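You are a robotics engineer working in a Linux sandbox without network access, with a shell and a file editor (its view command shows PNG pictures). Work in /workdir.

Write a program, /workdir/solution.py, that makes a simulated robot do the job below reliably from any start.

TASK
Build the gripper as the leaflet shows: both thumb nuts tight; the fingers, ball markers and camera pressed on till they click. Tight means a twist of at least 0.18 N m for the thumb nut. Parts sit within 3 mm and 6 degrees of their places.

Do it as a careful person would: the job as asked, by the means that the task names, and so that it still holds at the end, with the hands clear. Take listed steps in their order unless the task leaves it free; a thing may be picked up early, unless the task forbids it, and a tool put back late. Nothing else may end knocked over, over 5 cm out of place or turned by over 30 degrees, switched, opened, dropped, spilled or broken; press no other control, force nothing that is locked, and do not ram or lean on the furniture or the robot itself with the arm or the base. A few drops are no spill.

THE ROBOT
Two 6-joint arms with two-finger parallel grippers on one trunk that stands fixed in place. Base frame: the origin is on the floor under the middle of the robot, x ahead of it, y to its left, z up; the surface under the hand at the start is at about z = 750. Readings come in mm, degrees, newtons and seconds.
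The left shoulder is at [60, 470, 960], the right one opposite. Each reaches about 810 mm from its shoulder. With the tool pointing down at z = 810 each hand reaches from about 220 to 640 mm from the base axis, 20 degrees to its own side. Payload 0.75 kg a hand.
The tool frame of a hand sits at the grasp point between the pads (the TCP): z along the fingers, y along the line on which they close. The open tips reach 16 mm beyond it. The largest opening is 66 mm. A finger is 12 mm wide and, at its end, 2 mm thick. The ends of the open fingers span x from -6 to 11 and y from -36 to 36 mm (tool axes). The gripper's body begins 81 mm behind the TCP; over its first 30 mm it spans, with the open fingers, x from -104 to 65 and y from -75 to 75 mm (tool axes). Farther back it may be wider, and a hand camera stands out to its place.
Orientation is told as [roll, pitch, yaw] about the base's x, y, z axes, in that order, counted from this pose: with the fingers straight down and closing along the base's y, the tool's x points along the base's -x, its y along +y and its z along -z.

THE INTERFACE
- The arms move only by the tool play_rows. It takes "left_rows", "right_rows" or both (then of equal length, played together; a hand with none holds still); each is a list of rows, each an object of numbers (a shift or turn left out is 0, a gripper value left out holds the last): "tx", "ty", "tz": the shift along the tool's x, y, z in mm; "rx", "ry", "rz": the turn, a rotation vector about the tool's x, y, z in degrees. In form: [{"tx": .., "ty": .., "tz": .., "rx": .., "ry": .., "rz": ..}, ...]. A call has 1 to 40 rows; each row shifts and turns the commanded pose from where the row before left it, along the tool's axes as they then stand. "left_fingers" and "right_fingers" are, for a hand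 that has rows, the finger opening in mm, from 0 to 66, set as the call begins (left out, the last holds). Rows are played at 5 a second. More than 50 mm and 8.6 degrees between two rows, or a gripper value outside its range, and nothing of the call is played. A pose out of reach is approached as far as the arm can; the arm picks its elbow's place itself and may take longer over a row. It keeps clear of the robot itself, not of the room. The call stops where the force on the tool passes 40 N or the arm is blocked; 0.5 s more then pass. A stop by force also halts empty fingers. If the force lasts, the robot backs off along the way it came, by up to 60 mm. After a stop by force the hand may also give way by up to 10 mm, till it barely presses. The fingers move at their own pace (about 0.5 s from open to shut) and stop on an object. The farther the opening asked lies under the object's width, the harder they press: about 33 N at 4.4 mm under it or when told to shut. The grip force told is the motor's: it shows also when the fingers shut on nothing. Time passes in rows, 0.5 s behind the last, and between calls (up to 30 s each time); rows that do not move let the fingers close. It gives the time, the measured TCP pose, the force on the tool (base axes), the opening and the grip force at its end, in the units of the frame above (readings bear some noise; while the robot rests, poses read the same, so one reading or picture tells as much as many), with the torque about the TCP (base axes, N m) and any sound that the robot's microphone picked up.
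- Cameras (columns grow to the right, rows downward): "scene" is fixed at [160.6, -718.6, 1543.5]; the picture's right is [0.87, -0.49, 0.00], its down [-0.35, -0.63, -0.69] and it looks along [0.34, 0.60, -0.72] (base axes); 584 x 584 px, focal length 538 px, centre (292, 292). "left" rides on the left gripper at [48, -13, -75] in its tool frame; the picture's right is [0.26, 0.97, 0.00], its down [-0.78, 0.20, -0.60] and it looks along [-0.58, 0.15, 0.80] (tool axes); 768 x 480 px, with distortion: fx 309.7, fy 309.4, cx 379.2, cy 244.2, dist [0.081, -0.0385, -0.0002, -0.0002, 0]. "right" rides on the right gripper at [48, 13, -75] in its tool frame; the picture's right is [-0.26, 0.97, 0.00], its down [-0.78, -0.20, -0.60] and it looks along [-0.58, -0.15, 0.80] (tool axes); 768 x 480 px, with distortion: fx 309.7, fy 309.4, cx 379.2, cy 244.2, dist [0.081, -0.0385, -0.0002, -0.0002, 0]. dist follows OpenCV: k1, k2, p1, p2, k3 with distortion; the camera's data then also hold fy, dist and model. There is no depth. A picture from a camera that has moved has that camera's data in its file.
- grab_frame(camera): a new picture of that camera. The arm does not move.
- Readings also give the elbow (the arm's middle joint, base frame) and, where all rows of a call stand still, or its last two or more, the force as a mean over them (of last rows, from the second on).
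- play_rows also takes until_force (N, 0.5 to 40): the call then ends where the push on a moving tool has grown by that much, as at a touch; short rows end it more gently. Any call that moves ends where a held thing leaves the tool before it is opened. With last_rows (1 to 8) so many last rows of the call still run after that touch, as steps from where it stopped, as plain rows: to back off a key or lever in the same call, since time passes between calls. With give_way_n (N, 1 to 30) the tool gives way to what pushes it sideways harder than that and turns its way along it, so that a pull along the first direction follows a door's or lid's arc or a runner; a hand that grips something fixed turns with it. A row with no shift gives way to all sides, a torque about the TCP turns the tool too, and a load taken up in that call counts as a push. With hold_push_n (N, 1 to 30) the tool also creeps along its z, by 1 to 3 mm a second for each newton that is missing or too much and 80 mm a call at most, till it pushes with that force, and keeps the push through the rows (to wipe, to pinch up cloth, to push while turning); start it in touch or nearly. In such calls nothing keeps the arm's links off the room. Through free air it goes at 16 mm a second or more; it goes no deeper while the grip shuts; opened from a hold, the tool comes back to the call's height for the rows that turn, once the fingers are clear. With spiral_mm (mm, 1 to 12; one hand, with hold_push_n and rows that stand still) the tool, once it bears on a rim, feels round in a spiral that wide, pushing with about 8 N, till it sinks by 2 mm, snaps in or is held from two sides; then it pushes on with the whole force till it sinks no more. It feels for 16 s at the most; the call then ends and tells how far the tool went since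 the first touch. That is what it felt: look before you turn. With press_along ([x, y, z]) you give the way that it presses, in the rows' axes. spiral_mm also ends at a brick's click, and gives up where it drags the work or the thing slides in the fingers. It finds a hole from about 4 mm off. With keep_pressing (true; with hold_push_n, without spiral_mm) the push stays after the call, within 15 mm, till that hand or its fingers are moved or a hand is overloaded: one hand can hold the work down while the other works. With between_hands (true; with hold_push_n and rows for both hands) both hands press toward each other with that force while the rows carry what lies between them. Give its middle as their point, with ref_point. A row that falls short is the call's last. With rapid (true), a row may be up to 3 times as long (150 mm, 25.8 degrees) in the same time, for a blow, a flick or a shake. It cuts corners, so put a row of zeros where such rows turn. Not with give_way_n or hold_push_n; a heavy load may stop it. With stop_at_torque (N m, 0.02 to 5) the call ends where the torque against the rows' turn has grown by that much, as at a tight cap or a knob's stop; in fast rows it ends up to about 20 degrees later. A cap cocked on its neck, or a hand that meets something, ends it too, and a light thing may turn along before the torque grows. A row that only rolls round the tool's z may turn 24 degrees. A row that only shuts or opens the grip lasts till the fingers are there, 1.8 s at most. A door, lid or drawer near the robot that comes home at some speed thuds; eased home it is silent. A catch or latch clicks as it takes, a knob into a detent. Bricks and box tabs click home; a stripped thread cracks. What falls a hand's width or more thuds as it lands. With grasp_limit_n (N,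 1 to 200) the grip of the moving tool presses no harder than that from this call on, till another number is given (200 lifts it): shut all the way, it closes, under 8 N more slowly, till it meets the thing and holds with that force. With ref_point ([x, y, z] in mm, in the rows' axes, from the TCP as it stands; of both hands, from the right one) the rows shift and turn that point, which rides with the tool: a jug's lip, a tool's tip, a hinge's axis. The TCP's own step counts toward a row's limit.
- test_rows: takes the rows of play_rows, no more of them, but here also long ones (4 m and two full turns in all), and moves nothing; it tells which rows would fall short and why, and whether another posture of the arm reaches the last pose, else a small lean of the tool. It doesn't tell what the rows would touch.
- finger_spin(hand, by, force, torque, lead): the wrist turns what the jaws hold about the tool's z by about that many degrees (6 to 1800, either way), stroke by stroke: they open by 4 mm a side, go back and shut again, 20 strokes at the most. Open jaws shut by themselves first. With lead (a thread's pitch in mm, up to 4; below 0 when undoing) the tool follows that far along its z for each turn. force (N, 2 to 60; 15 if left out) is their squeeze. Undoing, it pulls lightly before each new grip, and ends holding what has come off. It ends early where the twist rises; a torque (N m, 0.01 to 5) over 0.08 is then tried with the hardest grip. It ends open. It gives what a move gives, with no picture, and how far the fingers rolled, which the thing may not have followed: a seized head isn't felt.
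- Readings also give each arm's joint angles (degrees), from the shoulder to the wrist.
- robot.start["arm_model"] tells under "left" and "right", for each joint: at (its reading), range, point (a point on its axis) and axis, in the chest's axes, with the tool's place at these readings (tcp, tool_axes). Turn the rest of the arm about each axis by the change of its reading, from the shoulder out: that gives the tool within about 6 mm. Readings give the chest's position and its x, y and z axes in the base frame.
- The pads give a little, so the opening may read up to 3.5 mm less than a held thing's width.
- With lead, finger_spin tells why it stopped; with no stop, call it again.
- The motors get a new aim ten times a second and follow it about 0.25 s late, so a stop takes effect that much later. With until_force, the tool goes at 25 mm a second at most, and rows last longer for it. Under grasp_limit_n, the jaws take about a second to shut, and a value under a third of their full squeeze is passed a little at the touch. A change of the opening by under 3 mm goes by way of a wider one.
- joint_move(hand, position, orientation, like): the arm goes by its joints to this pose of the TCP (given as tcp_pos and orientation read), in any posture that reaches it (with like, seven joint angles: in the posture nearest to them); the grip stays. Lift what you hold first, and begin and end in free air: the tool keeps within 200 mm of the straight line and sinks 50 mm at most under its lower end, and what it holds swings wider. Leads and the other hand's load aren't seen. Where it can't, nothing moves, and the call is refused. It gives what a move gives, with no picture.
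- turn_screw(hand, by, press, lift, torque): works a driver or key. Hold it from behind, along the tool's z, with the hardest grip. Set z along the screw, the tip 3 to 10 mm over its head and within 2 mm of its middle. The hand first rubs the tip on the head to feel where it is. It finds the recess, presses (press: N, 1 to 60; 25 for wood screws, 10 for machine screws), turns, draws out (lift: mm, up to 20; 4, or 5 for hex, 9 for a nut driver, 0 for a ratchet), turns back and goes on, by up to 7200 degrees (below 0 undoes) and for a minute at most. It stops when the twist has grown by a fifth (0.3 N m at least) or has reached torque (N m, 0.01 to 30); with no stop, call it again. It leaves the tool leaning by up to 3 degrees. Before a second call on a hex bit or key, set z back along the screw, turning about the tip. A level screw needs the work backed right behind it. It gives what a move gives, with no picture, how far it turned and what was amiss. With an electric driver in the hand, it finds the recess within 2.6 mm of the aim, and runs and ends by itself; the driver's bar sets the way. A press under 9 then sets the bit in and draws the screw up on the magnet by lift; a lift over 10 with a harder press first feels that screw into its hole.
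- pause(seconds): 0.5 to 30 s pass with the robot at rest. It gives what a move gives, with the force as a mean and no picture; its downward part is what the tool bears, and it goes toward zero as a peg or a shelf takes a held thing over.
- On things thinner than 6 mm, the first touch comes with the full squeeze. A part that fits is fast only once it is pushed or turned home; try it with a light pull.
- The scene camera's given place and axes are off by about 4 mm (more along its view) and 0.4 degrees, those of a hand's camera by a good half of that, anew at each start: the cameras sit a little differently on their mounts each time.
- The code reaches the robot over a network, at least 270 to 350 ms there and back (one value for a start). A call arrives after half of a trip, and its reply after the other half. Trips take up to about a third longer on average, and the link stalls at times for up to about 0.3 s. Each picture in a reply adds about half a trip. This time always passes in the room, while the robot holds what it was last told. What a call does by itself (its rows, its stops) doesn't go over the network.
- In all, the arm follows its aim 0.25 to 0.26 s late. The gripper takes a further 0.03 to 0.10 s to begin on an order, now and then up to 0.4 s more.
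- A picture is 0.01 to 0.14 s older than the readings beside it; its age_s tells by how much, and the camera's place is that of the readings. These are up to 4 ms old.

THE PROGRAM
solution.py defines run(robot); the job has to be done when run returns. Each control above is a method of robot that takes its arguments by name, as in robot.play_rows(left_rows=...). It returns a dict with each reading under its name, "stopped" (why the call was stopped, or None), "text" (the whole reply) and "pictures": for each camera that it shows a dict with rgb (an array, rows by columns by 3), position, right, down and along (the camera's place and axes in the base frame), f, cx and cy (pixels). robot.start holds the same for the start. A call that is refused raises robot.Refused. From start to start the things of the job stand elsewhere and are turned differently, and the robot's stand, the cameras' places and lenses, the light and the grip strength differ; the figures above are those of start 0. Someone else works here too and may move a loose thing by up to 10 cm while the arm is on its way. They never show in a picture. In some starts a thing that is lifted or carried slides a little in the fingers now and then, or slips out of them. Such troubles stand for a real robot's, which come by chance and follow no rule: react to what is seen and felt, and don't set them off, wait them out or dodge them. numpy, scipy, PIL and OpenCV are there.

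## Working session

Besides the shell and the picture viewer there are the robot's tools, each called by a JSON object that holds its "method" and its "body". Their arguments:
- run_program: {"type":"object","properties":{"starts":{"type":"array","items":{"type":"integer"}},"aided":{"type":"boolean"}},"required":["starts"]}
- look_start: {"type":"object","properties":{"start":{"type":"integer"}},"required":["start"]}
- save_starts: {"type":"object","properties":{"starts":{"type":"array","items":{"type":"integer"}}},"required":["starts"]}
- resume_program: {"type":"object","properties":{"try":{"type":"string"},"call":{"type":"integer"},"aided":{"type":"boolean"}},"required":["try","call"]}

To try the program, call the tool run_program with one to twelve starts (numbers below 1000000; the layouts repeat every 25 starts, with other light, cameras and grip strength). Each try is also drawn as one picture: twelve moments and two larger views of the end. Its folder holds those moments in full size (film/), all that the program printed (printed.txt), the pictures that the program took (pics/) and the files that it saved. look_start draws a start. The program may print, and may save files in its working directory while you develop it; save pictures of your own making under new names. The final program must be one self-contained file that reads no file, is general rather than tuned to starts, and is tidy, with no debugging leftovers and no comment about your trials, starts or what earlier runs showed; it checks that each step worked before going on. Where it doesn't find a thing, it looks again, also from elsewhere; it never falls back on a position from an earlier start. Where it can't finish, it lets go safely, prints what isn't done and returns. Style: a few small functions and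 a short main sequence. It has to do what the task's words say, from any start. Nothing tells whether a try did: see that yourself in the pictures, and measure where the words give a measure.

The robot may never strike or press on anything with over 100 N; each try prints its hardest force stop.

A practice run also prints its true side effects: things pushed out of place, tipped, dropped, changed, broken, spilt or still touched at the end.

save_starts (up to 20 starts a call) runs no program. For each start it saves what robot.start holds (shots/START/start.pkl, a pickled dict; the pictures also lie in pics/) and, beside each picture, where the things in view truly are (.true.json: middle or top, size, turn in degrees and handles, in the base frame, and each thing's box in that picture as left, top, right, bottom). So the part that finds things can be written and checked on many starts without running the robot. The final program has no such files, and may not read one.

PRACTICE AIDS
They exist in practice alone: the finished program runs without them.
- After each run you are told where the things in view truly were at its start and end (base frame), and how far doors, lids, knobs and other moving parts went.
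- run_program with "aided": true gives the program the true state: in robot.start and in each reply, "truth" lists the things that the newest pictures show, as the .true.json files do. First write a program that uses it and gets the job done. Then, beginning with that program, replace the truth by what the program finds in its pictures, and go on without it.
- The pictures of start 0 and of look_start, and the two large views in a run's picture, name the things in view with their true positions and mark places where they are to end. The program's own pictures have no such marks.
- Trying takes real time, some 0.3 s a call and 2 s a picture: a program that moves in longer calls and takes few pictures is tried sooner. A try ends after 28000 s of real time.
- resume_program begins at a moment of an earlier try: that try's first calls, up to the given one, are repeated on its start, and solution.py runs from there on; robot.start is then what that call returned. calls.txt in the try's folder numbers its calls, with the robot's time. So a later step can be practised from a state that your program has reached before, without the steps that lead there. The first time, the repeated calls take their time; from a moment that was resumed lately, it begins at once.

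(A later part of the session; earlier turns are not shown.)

```bash
cd /workdir; ls; wc -l src/*.py tmp/main.py dev/*.py; cat src/a_geom.py src/b_shape.py src/c_parts.py
```

```text
dev
log.txt
pics
runs
shots
solution.py
src
start0
tmp
   74 src/a_geom.py
  129 src/b_shape.py
  164 src/c_parts.py
  150 src/d_see.py
  191 src/e_find.py
  150 src/f_arm.py
   88 src/g_hand.py
   41 tmp/main.py
   29 dev/base0.py
   10 dev/cal1.py
   31 dev/cal2.py
   27 dev/crops.py
   32 dev/env.py
   18 dev/env0.py
    8 dev/fit1.py
    6 dev/fit2.py
   56 dev/fitdim.py
   16 dev/h1.py
   11 dev/h2.py
   34 dev/kin.py
   17 dev/kin0.py
   17 dev/kp.py
   17 dev/lay.py
   18 dev/leaf.py
   68 dev/models0.py
   57 dev/old_arm.py
   12 dev/t1.py
   26 dev/t2.py
 1497 total
import itertools
import math

import cv2
import numpy as np
from scipy import ndimage
from scipy.spatial.transform import Rotation

# ---------------------------------------------------------------- poses (4 x 4 matrices; mm and degrees)


def shift(x=0.0, y=0.0, z=0.0):
    pose = np.eye(4)
    pose[:3, 3] = x, y, z
    return pose


def turn(x=0.0, y=0.0, z=0.0):
    pose = np.eye(4)
    pose[:3, :3] = cv2.Rodrigues(np.radians([x, y, z], dtype=float))[0]
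    return pose


def inv(pose):
    out = np.eye(4)
    out[:3, :3] = pose[:3, :3].T
    out[:3, 3] = -pose[:3, :3].T @ pose[:3, 3]
    return out


def apply(pose, points):
    return np.asarray(points, float) @ pose[:3, :3].T + pose[:3, 3]


def rotvec(pose):
    return Rotation.from_matrix(pose[:3, :3]).as_rotvec(degrees=True)


def twist(pose):
    return np.r_[pose[:3, 3], rotvec(pose)]


def untwist(six):
    return shift(*six[:3]) @ turn(*six[3:])


def norm(vector):
    return float(np.linalg.norm(vector))


def heading(vector):
    return math.degrees(math.atan2(vector[1], vector[0]))


def acos(cosine):
    return math.degrees(math.acos(min(1.0, max(-1.0, cosine))))


def wrap(angle, period=360.0):
    return (angle + period / 2) % period - period / 2


def gap_between(a, b):
    """Distance and angle between two poses."""
    step = twist(inv(a) @ b)
    return norm(step[:3]), norm(step[3:])


def blend(a, b, part):
    return a @ untwist(twist(inv(a) @ b) * part)


DOWN = turn(y=180)

# ---------------------------------------------------------------- shapes

CORNER, ROUND, RIM = range(3)
PAINTS = ("metal", "black", "white", "brass", "orange", "red", "blue", "green")


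class Shape:
    """A rigid thing: convex solids that hide what is behind them, and the edges that a camera sees."""

    def __init__(self, pitch=2.5):
        self.pitch, self.edges, self.spots, self.solids, self.blocks = pitch, [], [], [], []

    def edge(self, point, tangent, face_a, face_b, radius, paint, weight, kind=CORNER):
        if weight:
            self.edges.append((*point, *tangent, *face_a, *face_b, radius, PAINTS.index(paint), weight, kind))

    def line(self, start, end, face_a, face_b, radius, paint, weight, kind=CORNER):
        start, end = np.array(start, float), np.array(end, float)
        count = max(1, round(norm(end - start) / self.pitch))
        for part in (np.arange(count) + 0.5) / count:
            self.edge(start + part * (end - start), (end - start) / norm(end - start),
                      face_a, face_b, radius, paint, weight, kind)

    def circle(self, x, y, z, radius, up, out, paint, weight, kind=CORNER):
        for angle in np.linspace(0, 2 * np.pi, max(10, round(2 * np.pi * radius / self.pitch)), endpoint=False):
            c, s = np.cos(angle), np.sin(angle)
            self.edge((x + radius * c, y + radius * s, z), (-s, c, 0), (0, 0, up), (out * c, out * s, 0),
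                      0, paint, weight, kind)

    def solid(self, low, high, round_sides=False, radius=0.0):
        low, high = np.array(low, float), np.array(high, float)
        middle, half = (low + high) / 2, (high - low) / 2
        ways = np.r_[np.eye(3), np.array([[1, 1, 0], [1, -1, 0]]) / np.sqrt(2)]
        reach = np.r_[half, [half[0] if round_sides else (half[0] + half[1]) / np.sqrt(2)] * 2]
        core = reach * np.where(round_sides, (0.92, 0.92, 1, 0.92, 0.92), 1) - 0.35 - 0.6 * radius
        self.solids.append(np.c_[ways, ways @ middle, reach, np.maximum(core, 0.1)])
        self.blocks.append((*middle, *half, round_sides))

    def box(self, xs, ys, zs, paint, radius=0.0, weight=1.0, foot=1.0, spots=True):
        low, high = np.array([xs, ys, zs], float).T
        self.solid(low, high, radius=radius)
        for a, b, c in ((0, 1, 2), (1, 2, 0), (2, 0, 1)):
            for side_b, side_c in itertools.product((-1, 1), repeat=2):
                face_b, face_c = side_b * np.eye(3)[b], side_c * np.eye(3)[c]
                middle = (low + high) / 2 + (face_b + face_c) * ((high - low) / 2 - radius)
                along = np.eye(3)[a] * ((high - low)[a] / 2 - radius)
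                share = foot if (face_b + face_c)[2] < 0 else 1
                self.line(middle - along, middle + along, face_b, face_c, radius, paint, weight * share)
            if spots:
                steps = [np.linspace(-1, 1, 2 * max(2, int((high - low)[k] / 12)) + 1)[1::2] for k in (b, c)]
                for side, u, v in itertools.product((-1, 1), *steps):
                    unit = side * np.eye(3)[a] + u * np.eye(3)[b] + v * np.eye(3)[c]
                    self.spot((low + high) / 2 + unit * (high - low) / 2, side * np.eye(3)[a], paint)

    def spot(self, point, face, paint):
        self.spots.append((*point, *face, PAINTS.index(paint)))

    def rod(self, x, y, zs, radius, paint, weight=1.0, top=1.0, foot=1.0):
        self.solid((x - radius, y - radius, zs[0]), (x + radius, y + radius, zs[1]), True)
        self.circle(x, y, zs[1], radius, 1, 1, paint, weight * top)
        self.circle(x, y, zs[0], radius, -1, 1, paint, weight * foot)
        for ends in (zs, zs[::-1]):
            self.line((x, y, ends[0]), (x, y, ends[1]), (0, 0, 0), (0, 0, 0), radius, paint, weight, ROUND)
        for angle in np.arange(8) * np.pi / 4:
            out = np.array([np.cos(angle), np.sin(angle), 0])
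            self.spot((x, y, zs[1]) + 0.75 * radius * out, (0, 0, 1), paint)
            self.spot((x, y, zs[0]) + 0.75 * radius * out, (0, 0, -1), paint)
            self.spot((x, y, np.mean(zs)) + radius * out, out, paint)

    def peg(self, x, y, zs, radius, tip, paint, weight=1.0):
        """A rod whose last 3 mm taper to the radius `tip`."""
        self.rod(x, y, (zs[0], zs[1] - 3), radius, paint, weight, top=0)
        self.solid((x - tip, y - tip, zs[1] - 3), (x + tip, y + tip, zs[1]), True)
        self.circle(x, y, zs[1], tip, 1, 1, paint, weight)

    def square_peg(self, x, y, zs, half, tip, paint):
        self.box((x - half, x + half), (y - half, y + half), (zs[0], zs[1] - 3), paint, 0.5)
        self.box((x - tip, x + tip), (y - tip, y + tip), (zs[1] - 0.6, zs[1]), paint, foot=0, spots=False)

    def ball(self, z, radius, paint, weight=1.0):
        self.solid(np.array([0, 0, z]) - 0.72 * radius, np.array([0, 0, z]) + 0.72 * radius, True)
        for way in ball_directions(40):
            self.edge((0, 0, z), way, (0, 0, 0), (0, 0, 0), radius, paint, 0.6 * weight, ROUND)
        for way in ball_directions(16):
            self.spot((0, 0, z) + radius * way, way, paint)

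    def hole(self, x, y, z, radius, paint, weight=1.0, up=1):
        self.circle(x, y, z, radius, up, -1, paint, weight, RIM)

    def window(self, xs, ys, z, paint, weight=1.0, up=1):
        for k, inward in ((0, 1), (1, -1)):
            self.line((xs[k], ys[0], z), (xs[k], ys[1], z), (0, 0, up), (inward, 0, 0), 0, paint, weight, RIM)
            self.line((xs[0], ys[k], z), (xs[1], ys[k], z), (0, 0, up), (0, inward, 0), 0, paint, weight, RIM)

    def finish(self):
        """Pack the lists into arrays and drop edges that lie flat against another solid."""
        self.edges, self.spots, self.solids, self.blocks = map(np.array, (self.edges, self.spots, self.solids, self.blocks))
        point, face_a, face_b, radius = self.edges[:, :3], self.edges[:, 6:9], self.edges[:, 9:12], self.edges[:, 12:13]
        corner = point + radius * (face_a + face_b)
        a, b = self.inside(corner + 0.2 * (face_a - face_b)), self.inside(corner + 0.2 * (face_b - face_a))
        both = self.inside(corner + 0.2 * (face_a + face_b))
        seam = (self.edges[:, 15] == CORNER) & (((a | b) & ~both) | (a & b))
        self.edges = self.edges[~seam]
        self.low = (self.blocks[:, :3] - self.blocks[:, 3:6]).min(0)
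        self.high = (self.blocks[:, :3] + self.blocks[:, 3:6]).max(0)
        self.middle = (self.low + self.high) / 2
        return self

    def inside(self, points):
        along = np.einsum("nk,spk->nsp", points, self.solids[..., :3]) - self.solids[..., 3]
        return (np.abs(along) < self.solids[..., 4]).all(2).any(1)

    def hides(self, points, eye):
        """Which points (own axes) lie behind a solid, as seen from `eye`."""
        ways = self.solids[..., :3].reshape(-1, 3)
        start = ways @ eye - self.solids[..., 3].ravel()
        reach = self.solids[..., 5].ravel()
        rate = 1 / ((points - eye) @ ways.T + 1e-9)
        middle, half = (-start * rate).reshape(len(points), -1, 5), np.abs(reach * rate).reshape(len(points), -1, 5)
        enter, leave = (middle - half).max(2), (middle + half).min(2)
        return ((enter < leave) & (enter < 0.997) & (leave > 0)).any(1)


def ball_directions(count):
    height = 1 - (2 * np.arange(count) + 1) / count
    angle = 2.39996 * np.arange(count)
    return np.c_[np.sqrt(1 - height ** 2) * np.cos(angle), np.sqrt(1 - height ** 2) * np.sin(angle), height]



# ---------------------------------------------------------------- the parts (z = 0 is each one's underside)


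def base_shape():
    shape = Shape(4)
    shape.box((-105, 105), (-60, 60), (0, 10), "metal", 2.3, weight=0.6, foot=0.6)
    for k in (-1, 1):
        shape.box((75 * k - 9.65, 75 * k + 9.65), (-27.7, 27.7), (10, 43.5), "black", 1)
        shape.peg(75 * k, 0, (43.5, 75), 2.85, 2, "metal")
        shape.rod(50 * k, 47, (10, 13.2), 8.95, "black")
        shape.peg(50 * k, 47, (13.2, 24.5), 3.5, 2.65, "metal")
        for y, out_x, out_y, in_x, in_y in ((0, 17.7, 17.7, 14.8, 14.8), (23.45, 28.4, 5.05, 25.5, 2.15)):
            shape.box((-out_x, out_x), sorted((y + k * in_y, y + k * out_y)), (10, 20.5), "black")
            shape.box(sorted((k * in_x, k * out_x)), (y - in_y, y + in_y), (10, 20.5), "black")
    shape.box((-9, 9), (-55, -37), (10, 27.9), "black", 1)
    shape.square_peg(0, -46, (27.9, 42), 5.15, 3.55, "metal")
    return shape.finish()


def motor_shape():
    shape = Shape()
    shape.box((-14.1, 14.1), (-14.1, 14.1), (0, 29.6), "metal", 2, spots=False)
    shape.rod(0, 0, (29.6, 31.4), 8, "metal", 0.6)
    shape.peg(0, 0, (31.4, 54), 4.2, 3, "metal")
    for side in (turn(z=angle) for angle in (0, 90, 180, 270)):
        shape.line(*apply(side, [(14.1, -12, 24), (14.1, 12, 24)]), side[:3, 0], (0, 0, 1), 0, "black", 1, RIM)
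        for y, z in itertools.product((-8, 0, 8), (9, 18)):
            shape.spot(apply(side, (14.1, y, z)), side[:3, 0], "black")
    return shape.finish()


def board_shape():
    shape = Shape()
    shape.box((-25, 25), (-1.5, 1.5), (0, 30), "green")
    return shape.finish()


def deck_shape():
    shape = Shape(4)
    shape.box((-85, 85), (-28, 28), (0, 6.2), "blue")
    for k in (-1, 1):
        shape.box(sorted((50.1 * k, 85 * k)), (-28, 28), (6.2, 17), "blue")
        shape.box((-50.1, 50.1), sorted((24.35 * k, 28 * k)), (6.2, 17), "blue")
        shape.box(sorted((17.3 * k, 50.1 * k)), (-9.05, 9.05), (6.2, 17), "blue")
        shape.hole(75 * k, 0, 17, 3.7, "metal")
    shape.hole(0, 0, 6.2, 5.2, "metal")
    shape.finish()
    shape.edges[(np.abs(shape.edges[:, :2]) < (60, 26)).all(1), 13] = PAINTS.index("metal")
    return shape


def pinion_shape():
    shape = Shape()
    shape.rod(0, 0, (0, 10), 12, "brass", 0.4)
    shape.rod(0, 0, (10, 24), 7, "brass")
    shape.hole(0, 0, 24, 4.2, "metal")
    shape.finish()
    shape.edges[shape.edges[:, 2] > 10.1, 13] = PAINTS.index("metal")
    return shape


def rack_shape():
    shape = Shape()
    shape.box((-30, 30), (-5.3, 6), (0, 10), "white")
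    shape.box((-25.4, -14.6), (-5.6, 5.6), (10, 26), "white", 0.5)
    shape.square_peg(-20, 0, (26, 41), 4.2, 3, "white")
    return shape.finish()


def cover_shape():
    shape = Shape(4)
    shape.box((-85, 85), (-28, 28), (0, 7), "metal")
    shape.hole(0, 0, 7, 7.7, "metal")
    for k in (-1, 1):
        shape.hole(75 * k, 0, 7, 3.65, "metal")
        shape.window(sorted((9 * k, 47 * k)), sorted((-10.15 * k, -24.55 * k)), 7, "metal")
    return shape.finish()


def nut_shape():
    shape = Shape()
    shape.rod(0, 0, (0, 14), 12.8, "brass")
    shape.hole(0, 0, 14, 3.25, "metal")
    shape.hole(0, 0, 0, 3.25, "metal", up=-1)
    return shape.finish()


def finger_shape():
    shape = Shape()
    shape.box((-8, 8), (-27, 8), (0, 22), "orange", 0.5)
    shape.box((-6, 6), (-27, -7.6), (22, 62), "orange", 1)
    shape.box((6, 8.3), (-26.3, -8.3), (37, 61.3), "black", 0.5)
    return shape.finish()


def marker_shape():
    shape = Shape()
    shape.rod(0, 0, (0, 30), 7.85, "black")
    shape.rod(0, 0, (30, 37), 2.5, "black", 0.5, top=0)
    shape.ball(43, 7.9, "white")
    return shape.finish()


def camera_shape():
    shape = Shape()
    shape.box((-16.9, 16.9), (-11.95, 11.95), (0, 29.8), "red", 1)
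    shape.rod(0, 0, (29.8, 36), 7.8, "black")
    shape.hole(0, 0, 36, 5.45, "metal")
    return shape.finish()


def leaflet_shape():
    """The leaflet's sheet; it stands leaning back."""
    shape = Shape(12)
    shape.box((-210, 210), (-2, 2), (0, 297), "white", spots=False)
    return shape.finish()


class Kind:
    """A sort of part.

    turns: how often it looks the same in a full turn (0: it is round). grips: (point, closing way, width).
    falls: turns that bring it to its other ways of lying. wobble: how far (mm, degrees) it may lie off the bare table.
    """

    def __init__(self, name, shape, paint, turns, grips, falls=(), wobble=(2.5, 0.7)):
        self.name, self.shape, self.paint, self.turns = name, shape, paint, turns
        self.grips, self.falls, self.wobble = grips, falls, wobble
        self.spacing, self.detail = (45, 55) if norm(shape.high - shape.low) < 100 else (80, 85)


SIDEWAYS, ENDWAYS, OVER = [(90, 0, 0), (-90, 0, 0)], [(0, 90, 0), (0, -90, 0)], [(180, 0, 0)]
BASE = Kind("base", base_shape(), "black", 1, [((0, 0, 19.5), 0, 35.4), ((0, 5.4, 19.5), 90, 46.2)], wobble=(1, 0.5))
MOTOR = Kind("motor", motor_shape(), "black", 4, [((0, 0, 22), 0, 28), ((0, 0, 22), 90, 28)], SIDEWAYS[:1])
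BOARD = Kind("driver board", board_shape(), "green", 2, [((0, 0, 22), 0, 50)], SIDEWAYS[:1], (4, 3))
DECK = Kind("deck", deck_shape(), "blue", 2, [((0, 0, 11), 90, 56)], SIDEWAYS[:1] + OVER, (11, 8))
PINION = Kind("pinion", pinion_shape(), "brass", 0, [((0, 0, 20), 0, 14)], [(90, 0, 0), (110, 0, 0)] + OVER)
RACK = Kind("rack", rack_shape(), "white", 1, [((-20, 0, 21), 90, 11.5), ((-20, 0, 21), 0, 11)], SIDEWAYS)
COVER = Kind("cover", cover_shape(), "metal", 2, [((0, 0, 7), 90, 56), ((0, 0, 9.5), 90, 56)], OVER, (13, 5))
NUT = Kind("thumb nut", nut_shape(), "brass", 0, [((0, 0, 11), 0, 26)], SIDEWAYS[:1])
FINGER = Kind("finger", finger_shape(), "orange", 1,
              [((0, -1, 18), 0, 16), ((1.15, -17.3, 48), 0, 14.3), ((0, -17.3, 42), 90, 19.4)], SIDEWAYS[:1] + ENDWAYS)
MARKER = Kind("ball marker", marker_shape(), "black", 0, [((0, 0, 23), 0, 16)], SIDEWAYS[:1])
CAMERA = Kind("camera", camera_shape(), "red", 2, [((0, 0, 22), 0, 34), ((0, 0, 22), 90, 24)], SIDEWAYS[:1] + ENDWAYS[:1] + OVER)
LEAFLET = Kind("leaflet", leaflet_shape(), "white", 1, [])


class Step:
    """One part of the leaflet: its place on the base, how deep it slides on, and from how high it must come."""

    def __init__(self, kind, place, depth, rise=0.0, finish=None):
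        self.kind, self.place, self.depth, self.rise, self.finish = kind, place, depth, max(depth, rise), finish


HALVES = (turn(z=0), turn(z=180))
STEPS = [Step(MOTOR, shift(z=10), 10.5), Step(BOARD, shift(0, 23.45, 10), 10.5, 12), Step(DECK, shift(z=44), 33),
         Step(PINION, shift(z=50), 14),
         *[Step(RACK, half @ shift(-8, 17.4, 50), 11) for half in HALVES],
         Step(COVER, shift(z=61), 16, 30),
         *[Step(NUT, half @ shift(75, 0, 68), 9, finish="screw") for half in HALVES],
         *[Step(FINGER, half @ shift(-28, 17.4, 76), 15, finish="click") for half in HALVES],
         *[Step(MARKER, shift(x, 47, 13.2), 11.5, finish="click") for x in (-50, 50)],
         Step(CAMERA, shift(0, -46, 28), 14, finish="click")]
```

```bash
cd /workdir; cat src/d_see.py src/e_find.py
```

```text
# ---------------------------------------------------------------- seeing

# For each paint: the mix of the (logarithmic) colour channels that is higher on it than around it.
PAINT_MIX = np.array([[0, 0, 0], [-0.6, -0.6, -0.6], [0, 0, 0], [0.6, 0.6, -1.2], [1.3, -0.3, -1], [1.6, -0.8, -0.8],
                      [-1.3, 0, 1.3], [-1.4, 2.4, -1]], np.float32)


class Shot:
    """A hand camera's picture without its distortion, and the camera's pose."""

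    def __init__(self, picture, pose, white=None):
        self.pose, self.cues = pose, {}
        self.focal = np.array([picture["f"], picture.get("fy", picture["f"])])
        self.centre = np.array([picture["cx"], picture["cy"]], float)
        matrix = np.array([[self.focal[0], 0, self.centre[0]], [0, self.focal[1], self.centre[1]], [0, 0, 1]])
        size = picture["rgb"].shape[1::-1]
        maps = cv2.initUndistortRectifyMap(matrix, np.array(picture.get("dist", [0] * 5), float), None, matrix, size, cv2.CV_32FC1)
        self.rgb = cv2.remap(picture["rgb"].astype(np.float32), *maps, cv2.INTER_CUBIC, borderMode=cv2.BORDER_REPLICATE).clip(0, 255)
        self.smooth = cv2.GaussianBlur(self.rgb, (0, 0), 0.6)
        self.free = (maps[0] > 3) & (maps[0] < size[0] - 4) & (maps[1] > 3) & (maps[1] < size[1] - 4)
        self.free[:3] = self.free[-3:] = self.free[:, :3] = self.free[:, -3:] = False
        grey = self.smooth.mean(2)
        self.grain = max(0.5, 1.5 * float(np.median(np.abs(np.diff(grey[::4], axis=1)))))
        self.white = np.median(self.smooth[grey >= np.percentile(grey, 65)], axis=0) if white is None else white

    def pixels(self, points):
        """Pixels of points given in the camera's axes."""
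        return points[..., :2] / np.maximum(points[..., 2:], 1.0) * self.focal + self.centre

    def sees(self, pixels):
        column = pixels[..., 0].round().clip(0, self.free.shape[1] - 1).astype(int)
        row = pixels[..., 1].round().clip(0, self.free.shape[0] - 1).astype(int)
        return self.free[row, column]

    def cover(self, points, margin):
        """Mark the outline of these points (camera's axes) as hidden."""
        mask = np.zeros(self.free.shape, np.uint8)
        hull = cv2.convexHull(self.pixels(points[points[:, 2] > 4]).round().astype(np.int32))
        cv2.fillConvexPoly(mask, hull, 1)
        cv2.polylines(mask, [hull], True, 1, 2 * margin)
        self.free &= mask == 0


def outline(shot, shape, pose, others=(), every=1, whole=False):
    """The edge points of a shape that the shot should show: points, pixels, outward normals, paints, weights."""
    local = inv(shot.pose) @ pose
    eye = inv(local)[:3, 3]
    edges = shape.edges[::every]
    point, tangent, face_a, face_b = edges[:, :3], edges[:, 3:6], edges[:, 6:9], edges[:, 9:12]
    radius, paint, weight, kind = edges[:, 12:].T
    ray = point - eye
    ray /= np.linalg.norm(ray, axis=1, keepdims=True)
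    across = np.cross(tangent, ray)
    length = np.linalg.norm(across, axis=1)
    across /= length[:, None] + 1e-9
    facing_a, facing_b = -(face_a * ray).sum(1), -(face_b * ray).sum(1)
    outward = np.where((kind == RIM)[:, None], face_b, face_a + face_b)
    across[(across * outward).sum(1) < 0] *= -1
    crease = (np.minimum(facing_a, facing_b) > 0.06) & (kind == CORNER)
    point = point + radius[:, None] * np.where(crease[:, None], outward / np.sqrt(2), across)
    shown = np.where(kind == RIM, facing_a > 0.1, (np.maximum(facing_a, facing_b) > 0) | (kind == ROUND)) & (length > 0.15)
    seen = apply(local, point)
    pixels = shot.pixels(seen)
    keep = np.flatnonzero(shown & (seen[:, 2] > 15) & (whole | shot.sees(pixels)))
    if len(keep):
        keep = keep[~shape.hides(point[keep], eye)]
    for other, other_pose in others:
        if len(keep):
            to_other = inv(other_pose) @ pose
            keep = keep[~other.hides(apply(to_other, point[keep]), apply(to_other, eye))]
    normal = (across[keep] @ local[:3, :3].T)[:, :2]
    normal /= np.linalg.norm(normal, axis=1, keepdims=True) + 1e-9
    weight = weight * length * np.where(crease, 0.35, 1.0)
    paint = np.where(crease | (kind == RIM) & (facing_b > 0), 0, paint).astype(int)
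    return point[keep], pixels[keep], normal, paint[keep], weight[keep]


def edge_peaks(shot, pixels, normal, paint, span):
    """Along each normal: the offsets of the picture's edges, and how well each suits the paint (0 to 1)."""
    steps = np.arange(-span - 3, span + 4, dtype=np.float32)
    profile = 0
    for aside in (-1.0, 0.0, 1.0):
        grid = (pixels + aside * normal[:, ::-1] * (1, -1))[:, None] + steps[:, None] * normal[:, None]
        profile = profile + cv2.remap(shot.smooth, grid.astype(np.float32), None, cv2.INTER_CUBIC, borderMode=cv2.BORDER_REPLICATE) / 3
    slope = np.sqrt(((profile[:, 2:] - profile[:, :-2]) ** 2).mean(2)) / 2
    before, here, after = slope[:, 1:-3], slope[:, 2:-2], slope[:, 3:-1]
    offset = steps[3:-3] + 0.5 * (after - before) / np.maximum(2 * here - before - after, 1e-6)
    rise = np.maximum(here - 0.8 * np.minimum(slope[:, :-4], slope[:, 4:]), 0)
    fit = ((here >= before) & (here > after)) * rise ** 2 / (rise ** 2 + (1.2 * shot.grain + 0.012 * profile[:, 3:-3].mean(2)) ** 2)
    mix = PAINT_MIX[paint]
    tone = np.einsum("nsk,nk->ns", np.log(profile.clip(0) + 12), mix)
    suits = ((tone[:, 1:-5] - tone[:, 5:-1]) / 0.3).clip(0.03, 1)
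    return offset.clip(-span - 1, span + 1), fit * np.where(mix.any(1)[:, None], suits, 1) * (1 + here / 60) / 1.3


def pixel_rates(shot, pose, points, normal):
    """How far edge points move along their normals for each mm and degree that the pose moves (own axes)."""
    local = inv(shot.pose) @ pose
    seen = apply(local, points)
    pull = normal * shot.focal / seen[:, 2:]
    pull = np.c_[pull, -(pull * seen[:, :2]).sum(1) / seen[:, 2]] @ local[:3, :3]
    return np.c_[pull, np.radians(np.cross(points, pull))]


def belief(pose, *spreads, axes=None):
    """A prior: the pose, and its stiffness from six spreads (mm, degrees) along its own or the given axes."""
    rotation = np.eye(3) if axes is None else pose[:3, :3].T @ axes[:3, :3]
    both = np.kron(np.eye(2), rotation)
    return pose, both @ np.diag(1 / np.square(spreads)) @ both.T


def refine(shot, members, pose, prior, others=(), spans=(7, 4, 2)):
    """Fit a rigid group of (shape, pose in the group) to the shot's edges. Gives pose, match (0 to 1) and stiffness."""
    match, stiffness = 0.0, prior[1]
    for span in spans:
        parts = []
        for shape, place in members:
            hiding = [(s, pose @ p) for s, p in members if p is not place] + list(others)
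            points, *rest = outline(shot, shape, pose @ place, hiding)
            parts.append((apply(place, points), *rest))
        points, pixels, normal, paint, weight = map(np.concatenate, zip(*parts))
        if len(points) < 8:
            return pose, 0.0, prior[1]
        offset, fit = edge_peaks(shot, pixels, normal, paint, span)
        rates = pixel_rates(shot, pose, points, normal)
        off_prior, step = twist(inv(prior[0]) @ pose), np.zeros(6)
        for width in np.geomspace(0.6 * span, max(0.8, 0.25 * span), 5):
            near = fit * np.exp(-0.5 * ((offset - (rates @ step)[:, None]) / width) ** 2)
            total = near.sum(1)
            trust = weight * total / (total + 0.15) / (1.5 + 0.5 * width ** 2)
            stiffness = rates.T @ (rates * trust[:, None]) + prior[1]
            step = np.linalg.solve(stiffness, rates.T @ (trust * (near * offset).sum(1) / (total + 1e-9)) - prior[1] @ off_prior)
        pose = pose @ untwist(step)
        hit = (fit * np.exp(-0.5 * (offset - (rates @ step)[:, None]) ** 2)).max(1).clip(0, 1)
        match = float(hit @ weight / (weight.sum() + 3))
    return pose, match, stiffness




def best_fit(shot, members, prior, others=(), tries=1, spans=(7, 4, 2), starts=()):
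    """The best of several fits that begin at the prior's pose, at the given ones and at random ones around it."""
    steps = np.random.default_rng(0).multivariate_normal(np.zeros(6), np.linalg.inv(prior[1]), tries - 1)
    fits = [refine(shot, members, pose, prior, others, spans) for pose in [prior[0], *starts, *(prior[0] @ untwist(step) for step in steps)]]
    return max(fits, key=lambda fit: fit[1] - 0.002 * surprise(fit[0], prior))


def surprise(pose, prior):
    off = twist(inv(prior[0]) @ pose)
    return off @ prior[1] @ off

# ---------------------------------------------------------------- finding


class Cues:
    """A shot, made smaller: how much each pixel looks like each paint, and like an edge of each of eight directions."""

    MARGIN = 120

    def __init__(self, shot, scale):
        image = cv2.resize(shot.smooth, None, fx=scale, fy=scale, interpolation=cv2.INTER_AREA)
        free = cv2.resize(shot.free.astype(np.float32), None, fx=scale, fy=scale, interpolation=cv2.INTER_AREA) > 0.9
        self.scale = scale
        self.paints = self.padded(paint_maps(image / shot.white) * free)
        ways = edge_maps(image, shot.grain * scale) * free
        self.edges = self.padded(ways - 0.5 * np.roll(ways, 4, axis=0))
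        self.busy = self.padded(np.minimum(*(np.array([cv2.blur(way, (11, 11)) for way in half]) for half in (ways[:4], ways[4:]))).max(0)[None])[0]

    def padded(self, maps):
        return np.pad(maps.astype(np.float32), ((0, 0), (self.MARGIN,) * 2, (self.MARGIN,) * 2))

    def cells(self, pixels, reach=0):
        """Rows and columns of the maps for pixels of the shot."""
        cells = ((pixels[..., ::-1] + 0.5) * self.scale - 0.5).round().astype(int) + self.MARGIN
        return cells.clip(reach, np.array(self.busy.shape) - reach - 1)


def cues_of(shot, scale):
    if scale not in shot.cues:
        shot.cues[scale] = Cues(shot, scale)
    return shot.cues[scale]


def paint_maps(image):
    hue, purity, light = np.moveaxis(cv2.cvtColor(image.astype(np.float32), cv2.COLOR_RGB2HSV), 2, 0)
    grey = np.interp(purity * np.minimum(light / 0.3, 1), (0.22, 0.38), (1, 0))

    def tint(middle, width, least):
        return np.interp(np.abs(wrap(hue - middle)), (width, width + 7), (1, 0)) * np.interp(purity, (least - 0.12, least), (0, 1))

    return np.array([grey, grey * np.interp(light, (0.3, 0.45), (1, 0)), grey * np.interp(light, (0.4, 0.6), (0, 1)),
                     tint(48, 11, 0.35), tint(23, 8, 0.45), tint(358, 11, 0.42), tint(220, 14, 0.5), tint(135, 35, 0.28)])


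def edge_maps(image, grain):
    along, down = (cv2.Sobel(image, cv2.CV_32F, *order) / 8 for order in ((1, 0), (0, 1)))
    xx, yy, xy = (along * along).mean(2), (down * down).mean(2), (along * down).mean(2)
    energy, angle = np.hypot(xx - yy, 2 * xy), 0.5 * np.arctan2(2 * xy, xx - yy)
    strength = energy / (energy + (1.2 * grain + 0.018 * image.mean(2)) ** 2)
    return np.array([cv2.dilate(strength * np.cos(angle - k * math.pi / 8) ** 8, np.ones((3, 3))) for k in range(8)])


def seen_spots(shot, shape, pose, others=()):
    """The pixels and paints of the spots of a shape that face the camera."""
    local = inv(shot.pose) @ pose
    eye = inv(local)[:3, 3]
    rays = eye - shape.spots[:, :3]
    spots = shape.spots[(rays * shape.spots[:, 3:6]).sum(1) > 0.2 * np.linalg.norm(rays, axis=1)]
    for other, other_pose in [(shape, pose), *others]:
        if len(spots):
            to_other = inv(other_pose) @ pose
            spots = spots[~other.hides(apply(to_other, spots[:, :3]), apply(to_other, eye))]
    return shot.pixels(apply(local, spots[:, :3])), spots[:, 6].astype(int)


def colour_match(shot, shape, pose, others=()):
    pixels, paint = seen_spots(shot, shape, pose, others)
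    shown = shot.sees(pixels)
    if shown.sum() < 3:
        return 0.5
    cues = cues_of(shot, 1.0)
    rows, columns = cues.cells(pixels[shown]).T
    return float(cues.paints[paint[shown], rows, columns].mean())


def slide_template(shot, cues, shape, pose, reach):
    """Move the shape's look across the picture, up to `reach` cells each way. Gives the best score and its shift in pixels."""
    _, pixels, normal, _, weight = outline(shot, shape, pose, every=len(shape.edges) // 130 + 1, whole=True)
    spots, paint = seen_spots(shot, shape, pose)
    every = len(spots) // 14 + 1
    way = (np.arctan2(normal[:, 1], normal[:, 0]) * 8 / np.pi).round().astype(int) % 8
    score = 0
    for maps, layer, where, share in ((cues.edges, way, pixels, 0.6 * weight / (weight.sum() + 1e-9)),
                                      (cues.paints, paint[::every], spots[::every], np.full(len(paint[::every]), 0.4 / max(1, len(paint[::every]))))):
        rows, columns = (cues.cells(where, reach) - reach).T
        windows = np.lib.stride_tricks.sliding_window_view(maps, (2 * reach + 1,) * 2, axis=(1, 2))
        score = score + np.tensordot(share.astype(np.float32), windows[layer, rows, columns], 1)
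    row, column = np.unravel_index(score.argmax(), score.shape)
    return float(score[row, column]), np.array([column - reach, row - reach]) / cues.scale


def scan(shot, kind, spots, spacing, rests, yaws=None):
    """Rough poses for a kind of part near these spots of the table: (score, pose), best first."""
    shape, found = kind.shape, []
    size = norm(shape.high - shape.low)
    for spot in spots:
        seen = apply(inv(shot.pose), spot + (0, 0, min(shape.middle[2], 25)))
        pixel, zoom = shot.pixels(seen), shot.focal[0] / max(seen[2], 40)
        if seen[2] < 40 or not shot.sees(pixel + zoom * spacing / 2 * np.array([[0, 0], [1, 0], [-1, 0], [0, 1], [0, -1]])).any():
            continue
        cues = cues_of(shot, min(1.0, 2.0 ** round(math.log2(kind.detail / (size * zoom)))))
        reach = int(0.62 * spacing * zoom * cues.scale) + 2
        wide = reach + int(0.3 * size * zoom * cues.scale)
        row, column = cues.cells(pixel, wide)
        around = np.s_[row - wide:row + wide + 1, column - wide:column + wide + 1]
        if cues.busy[around].max() < 0.15 or cv2.blur(cues.paints[PAINTS.index(kind.paint)][around], (3, 3)).max() < 0.5:
            continue
        for rest in rests:
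            upright = abs(rest[2, 2]) > 0.99
            span = 360 if not upright else 360 / kind.turns if kind.turns else 1
            for yaw in np.arange(0, span, 10 if size < 100 else 6) if yaws is None else yaws:
                pose = shift(*spot) @ turn(z=yaw) @ rest
                score, offset = slide_template(shot, cues, shape, pose, reach)
                found.append((score, moved_in_picture(shot, pose, apply(pose, shape.middle), offset)))
    return sorted(found, key=lambda item: -item[0])


def moved_in_picture(shot, pose, point, offset):
    """The pose, shifted level so that its point moves by this offset in the picture."""
    pixel = shot.pixels(apply(inv(shot.pose), point)) + offset
    ray = shot.pose[:3, :3] @ np.r_[(pixel - shot.centre) / shot.focal, 1]
    return shift(*(shot.pose[:3, 3] + ray * (point[2] - shot.pose[2, 3]) / min(ray[2], -0.05) - point)) @ pose


def rest_poses(kind, fallen):
    """The ways that a part can lie, with its middle over the origin."""
    shape, rests = kind.shape, []
    for way in [np.eye(4)] + [turn(*angles) for angles in kind.falls] * fallen:
        corners = apply(way, corners_of(shape))
        rests.append(shift(*-apply(way, shape.middle)[:2], -corners[:, 2].min()) @ way)
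    return rests


def corners_of(shape):
    """Points on the outside of a shape's blocks: their corners, or eight round each end."""
    points = []
    for *block, is_round in shape.blocks:
        ring = [(np.cos(a), np.sin(a)) for a in np.arange(8) * np.pi / 4] if is_round else itertools.product((-1, 1), repeat=2)
        points += [np.array(block[:3]) + np.array(block[3:]) * (x, y, z) for x, y in ring for z in (-1, 1)]
    return np.array(points)


class Thing:
    """A part as it was seen."""

    def __init__(self, kind, pose, score=0.0):
        self.kind, self.shape, self.pose, self.score = kind, kind.shape, pose, score

    @property
    def middle(self):
        return apply(self.pose, self.shape.middle)


def fit_thing(shot, kind, pose, others=()):
    """Fit a rough pose of a part that lies about."""
    loose = kind.wobble if pose[2, 2] > 0.99 else (3, 6)
    prior = belief(pose, 12, 12, loose[0], loose[1], loose[1], 10, axes=np.eye(4))
    pose, match, _ = refine(shot, [(kind.shape, np.eye(4))], pose, prior, others, spans=(9, 5, 3, 2))
    shown = len(outline(shot, kind.shape, pose)[0]) / (len(outline(shot, kind.shape, pose, whole=True)[0]) + 1e-9)
    colour = colour_match(shot, kind.shape, pose, others)
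    return Thing(kind, pose, match * min(1, 0.35 + 0.8 * colour) * min(1, 0.4 + 0.8 * shown) - 0.003 * surprise(pose, prior))


def detect(shot, kind, middle, radius, table, fallen=False, count=4, others=(), yaws=None):
    """Things of this kind within the radius of a point of the table, best first."""
    spacing = kind.spacing * min(1, 0.3 + norm(shot.pose[:3, 3] - np.r_[middle[:2], table]) / 400)
    steps = spacing * np.arange(-(radius // spacing) - 1, radius // spacing + 2)
    spots = [np.array([middle[0] + x, middle[1] + y, table + kind.wobble[0]]) for x in steps for y in steps if math.hypot(x, y) < radius + spacing / 2]
    rough = []
    for score, pose in scan(shot, kind, spots, spacing, rest_poses(kind, fallen), yaws):
        if score < 0.4 or len(rough) == 3 * count:
            break
        near = [other for other in rough if norm(apply(other, kind.shape.middle) - apply(pose, kind.shape.middle)) < 25]
        if len(near) < (3 if count > 2 else 6) and all(max(np.divide(gap_between(other, pose), (5, 15))) > 1 for other in near):
            rough.append(pose)
    return distinct([fit_thing(shot, kind, pose, others) for pose in rough])


def distinct(things):
    """The things, best first, without those that stand where a better one does."""
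    kept = []
    for thing in sorted(things, key=lambda thing: -thing.score):
        if not any(overlap(thing, other) for other in kept):
            kept.append(thing)
    return kept


def overlap(a, b):
    def inside(one, other):
        return (np.abs(apply(inv(other.pose), one.middle) - other.shape.middle) < other.shape.high - other.shape.middle + 4).all()
    return inside(a, b) or inside(b, a)
```

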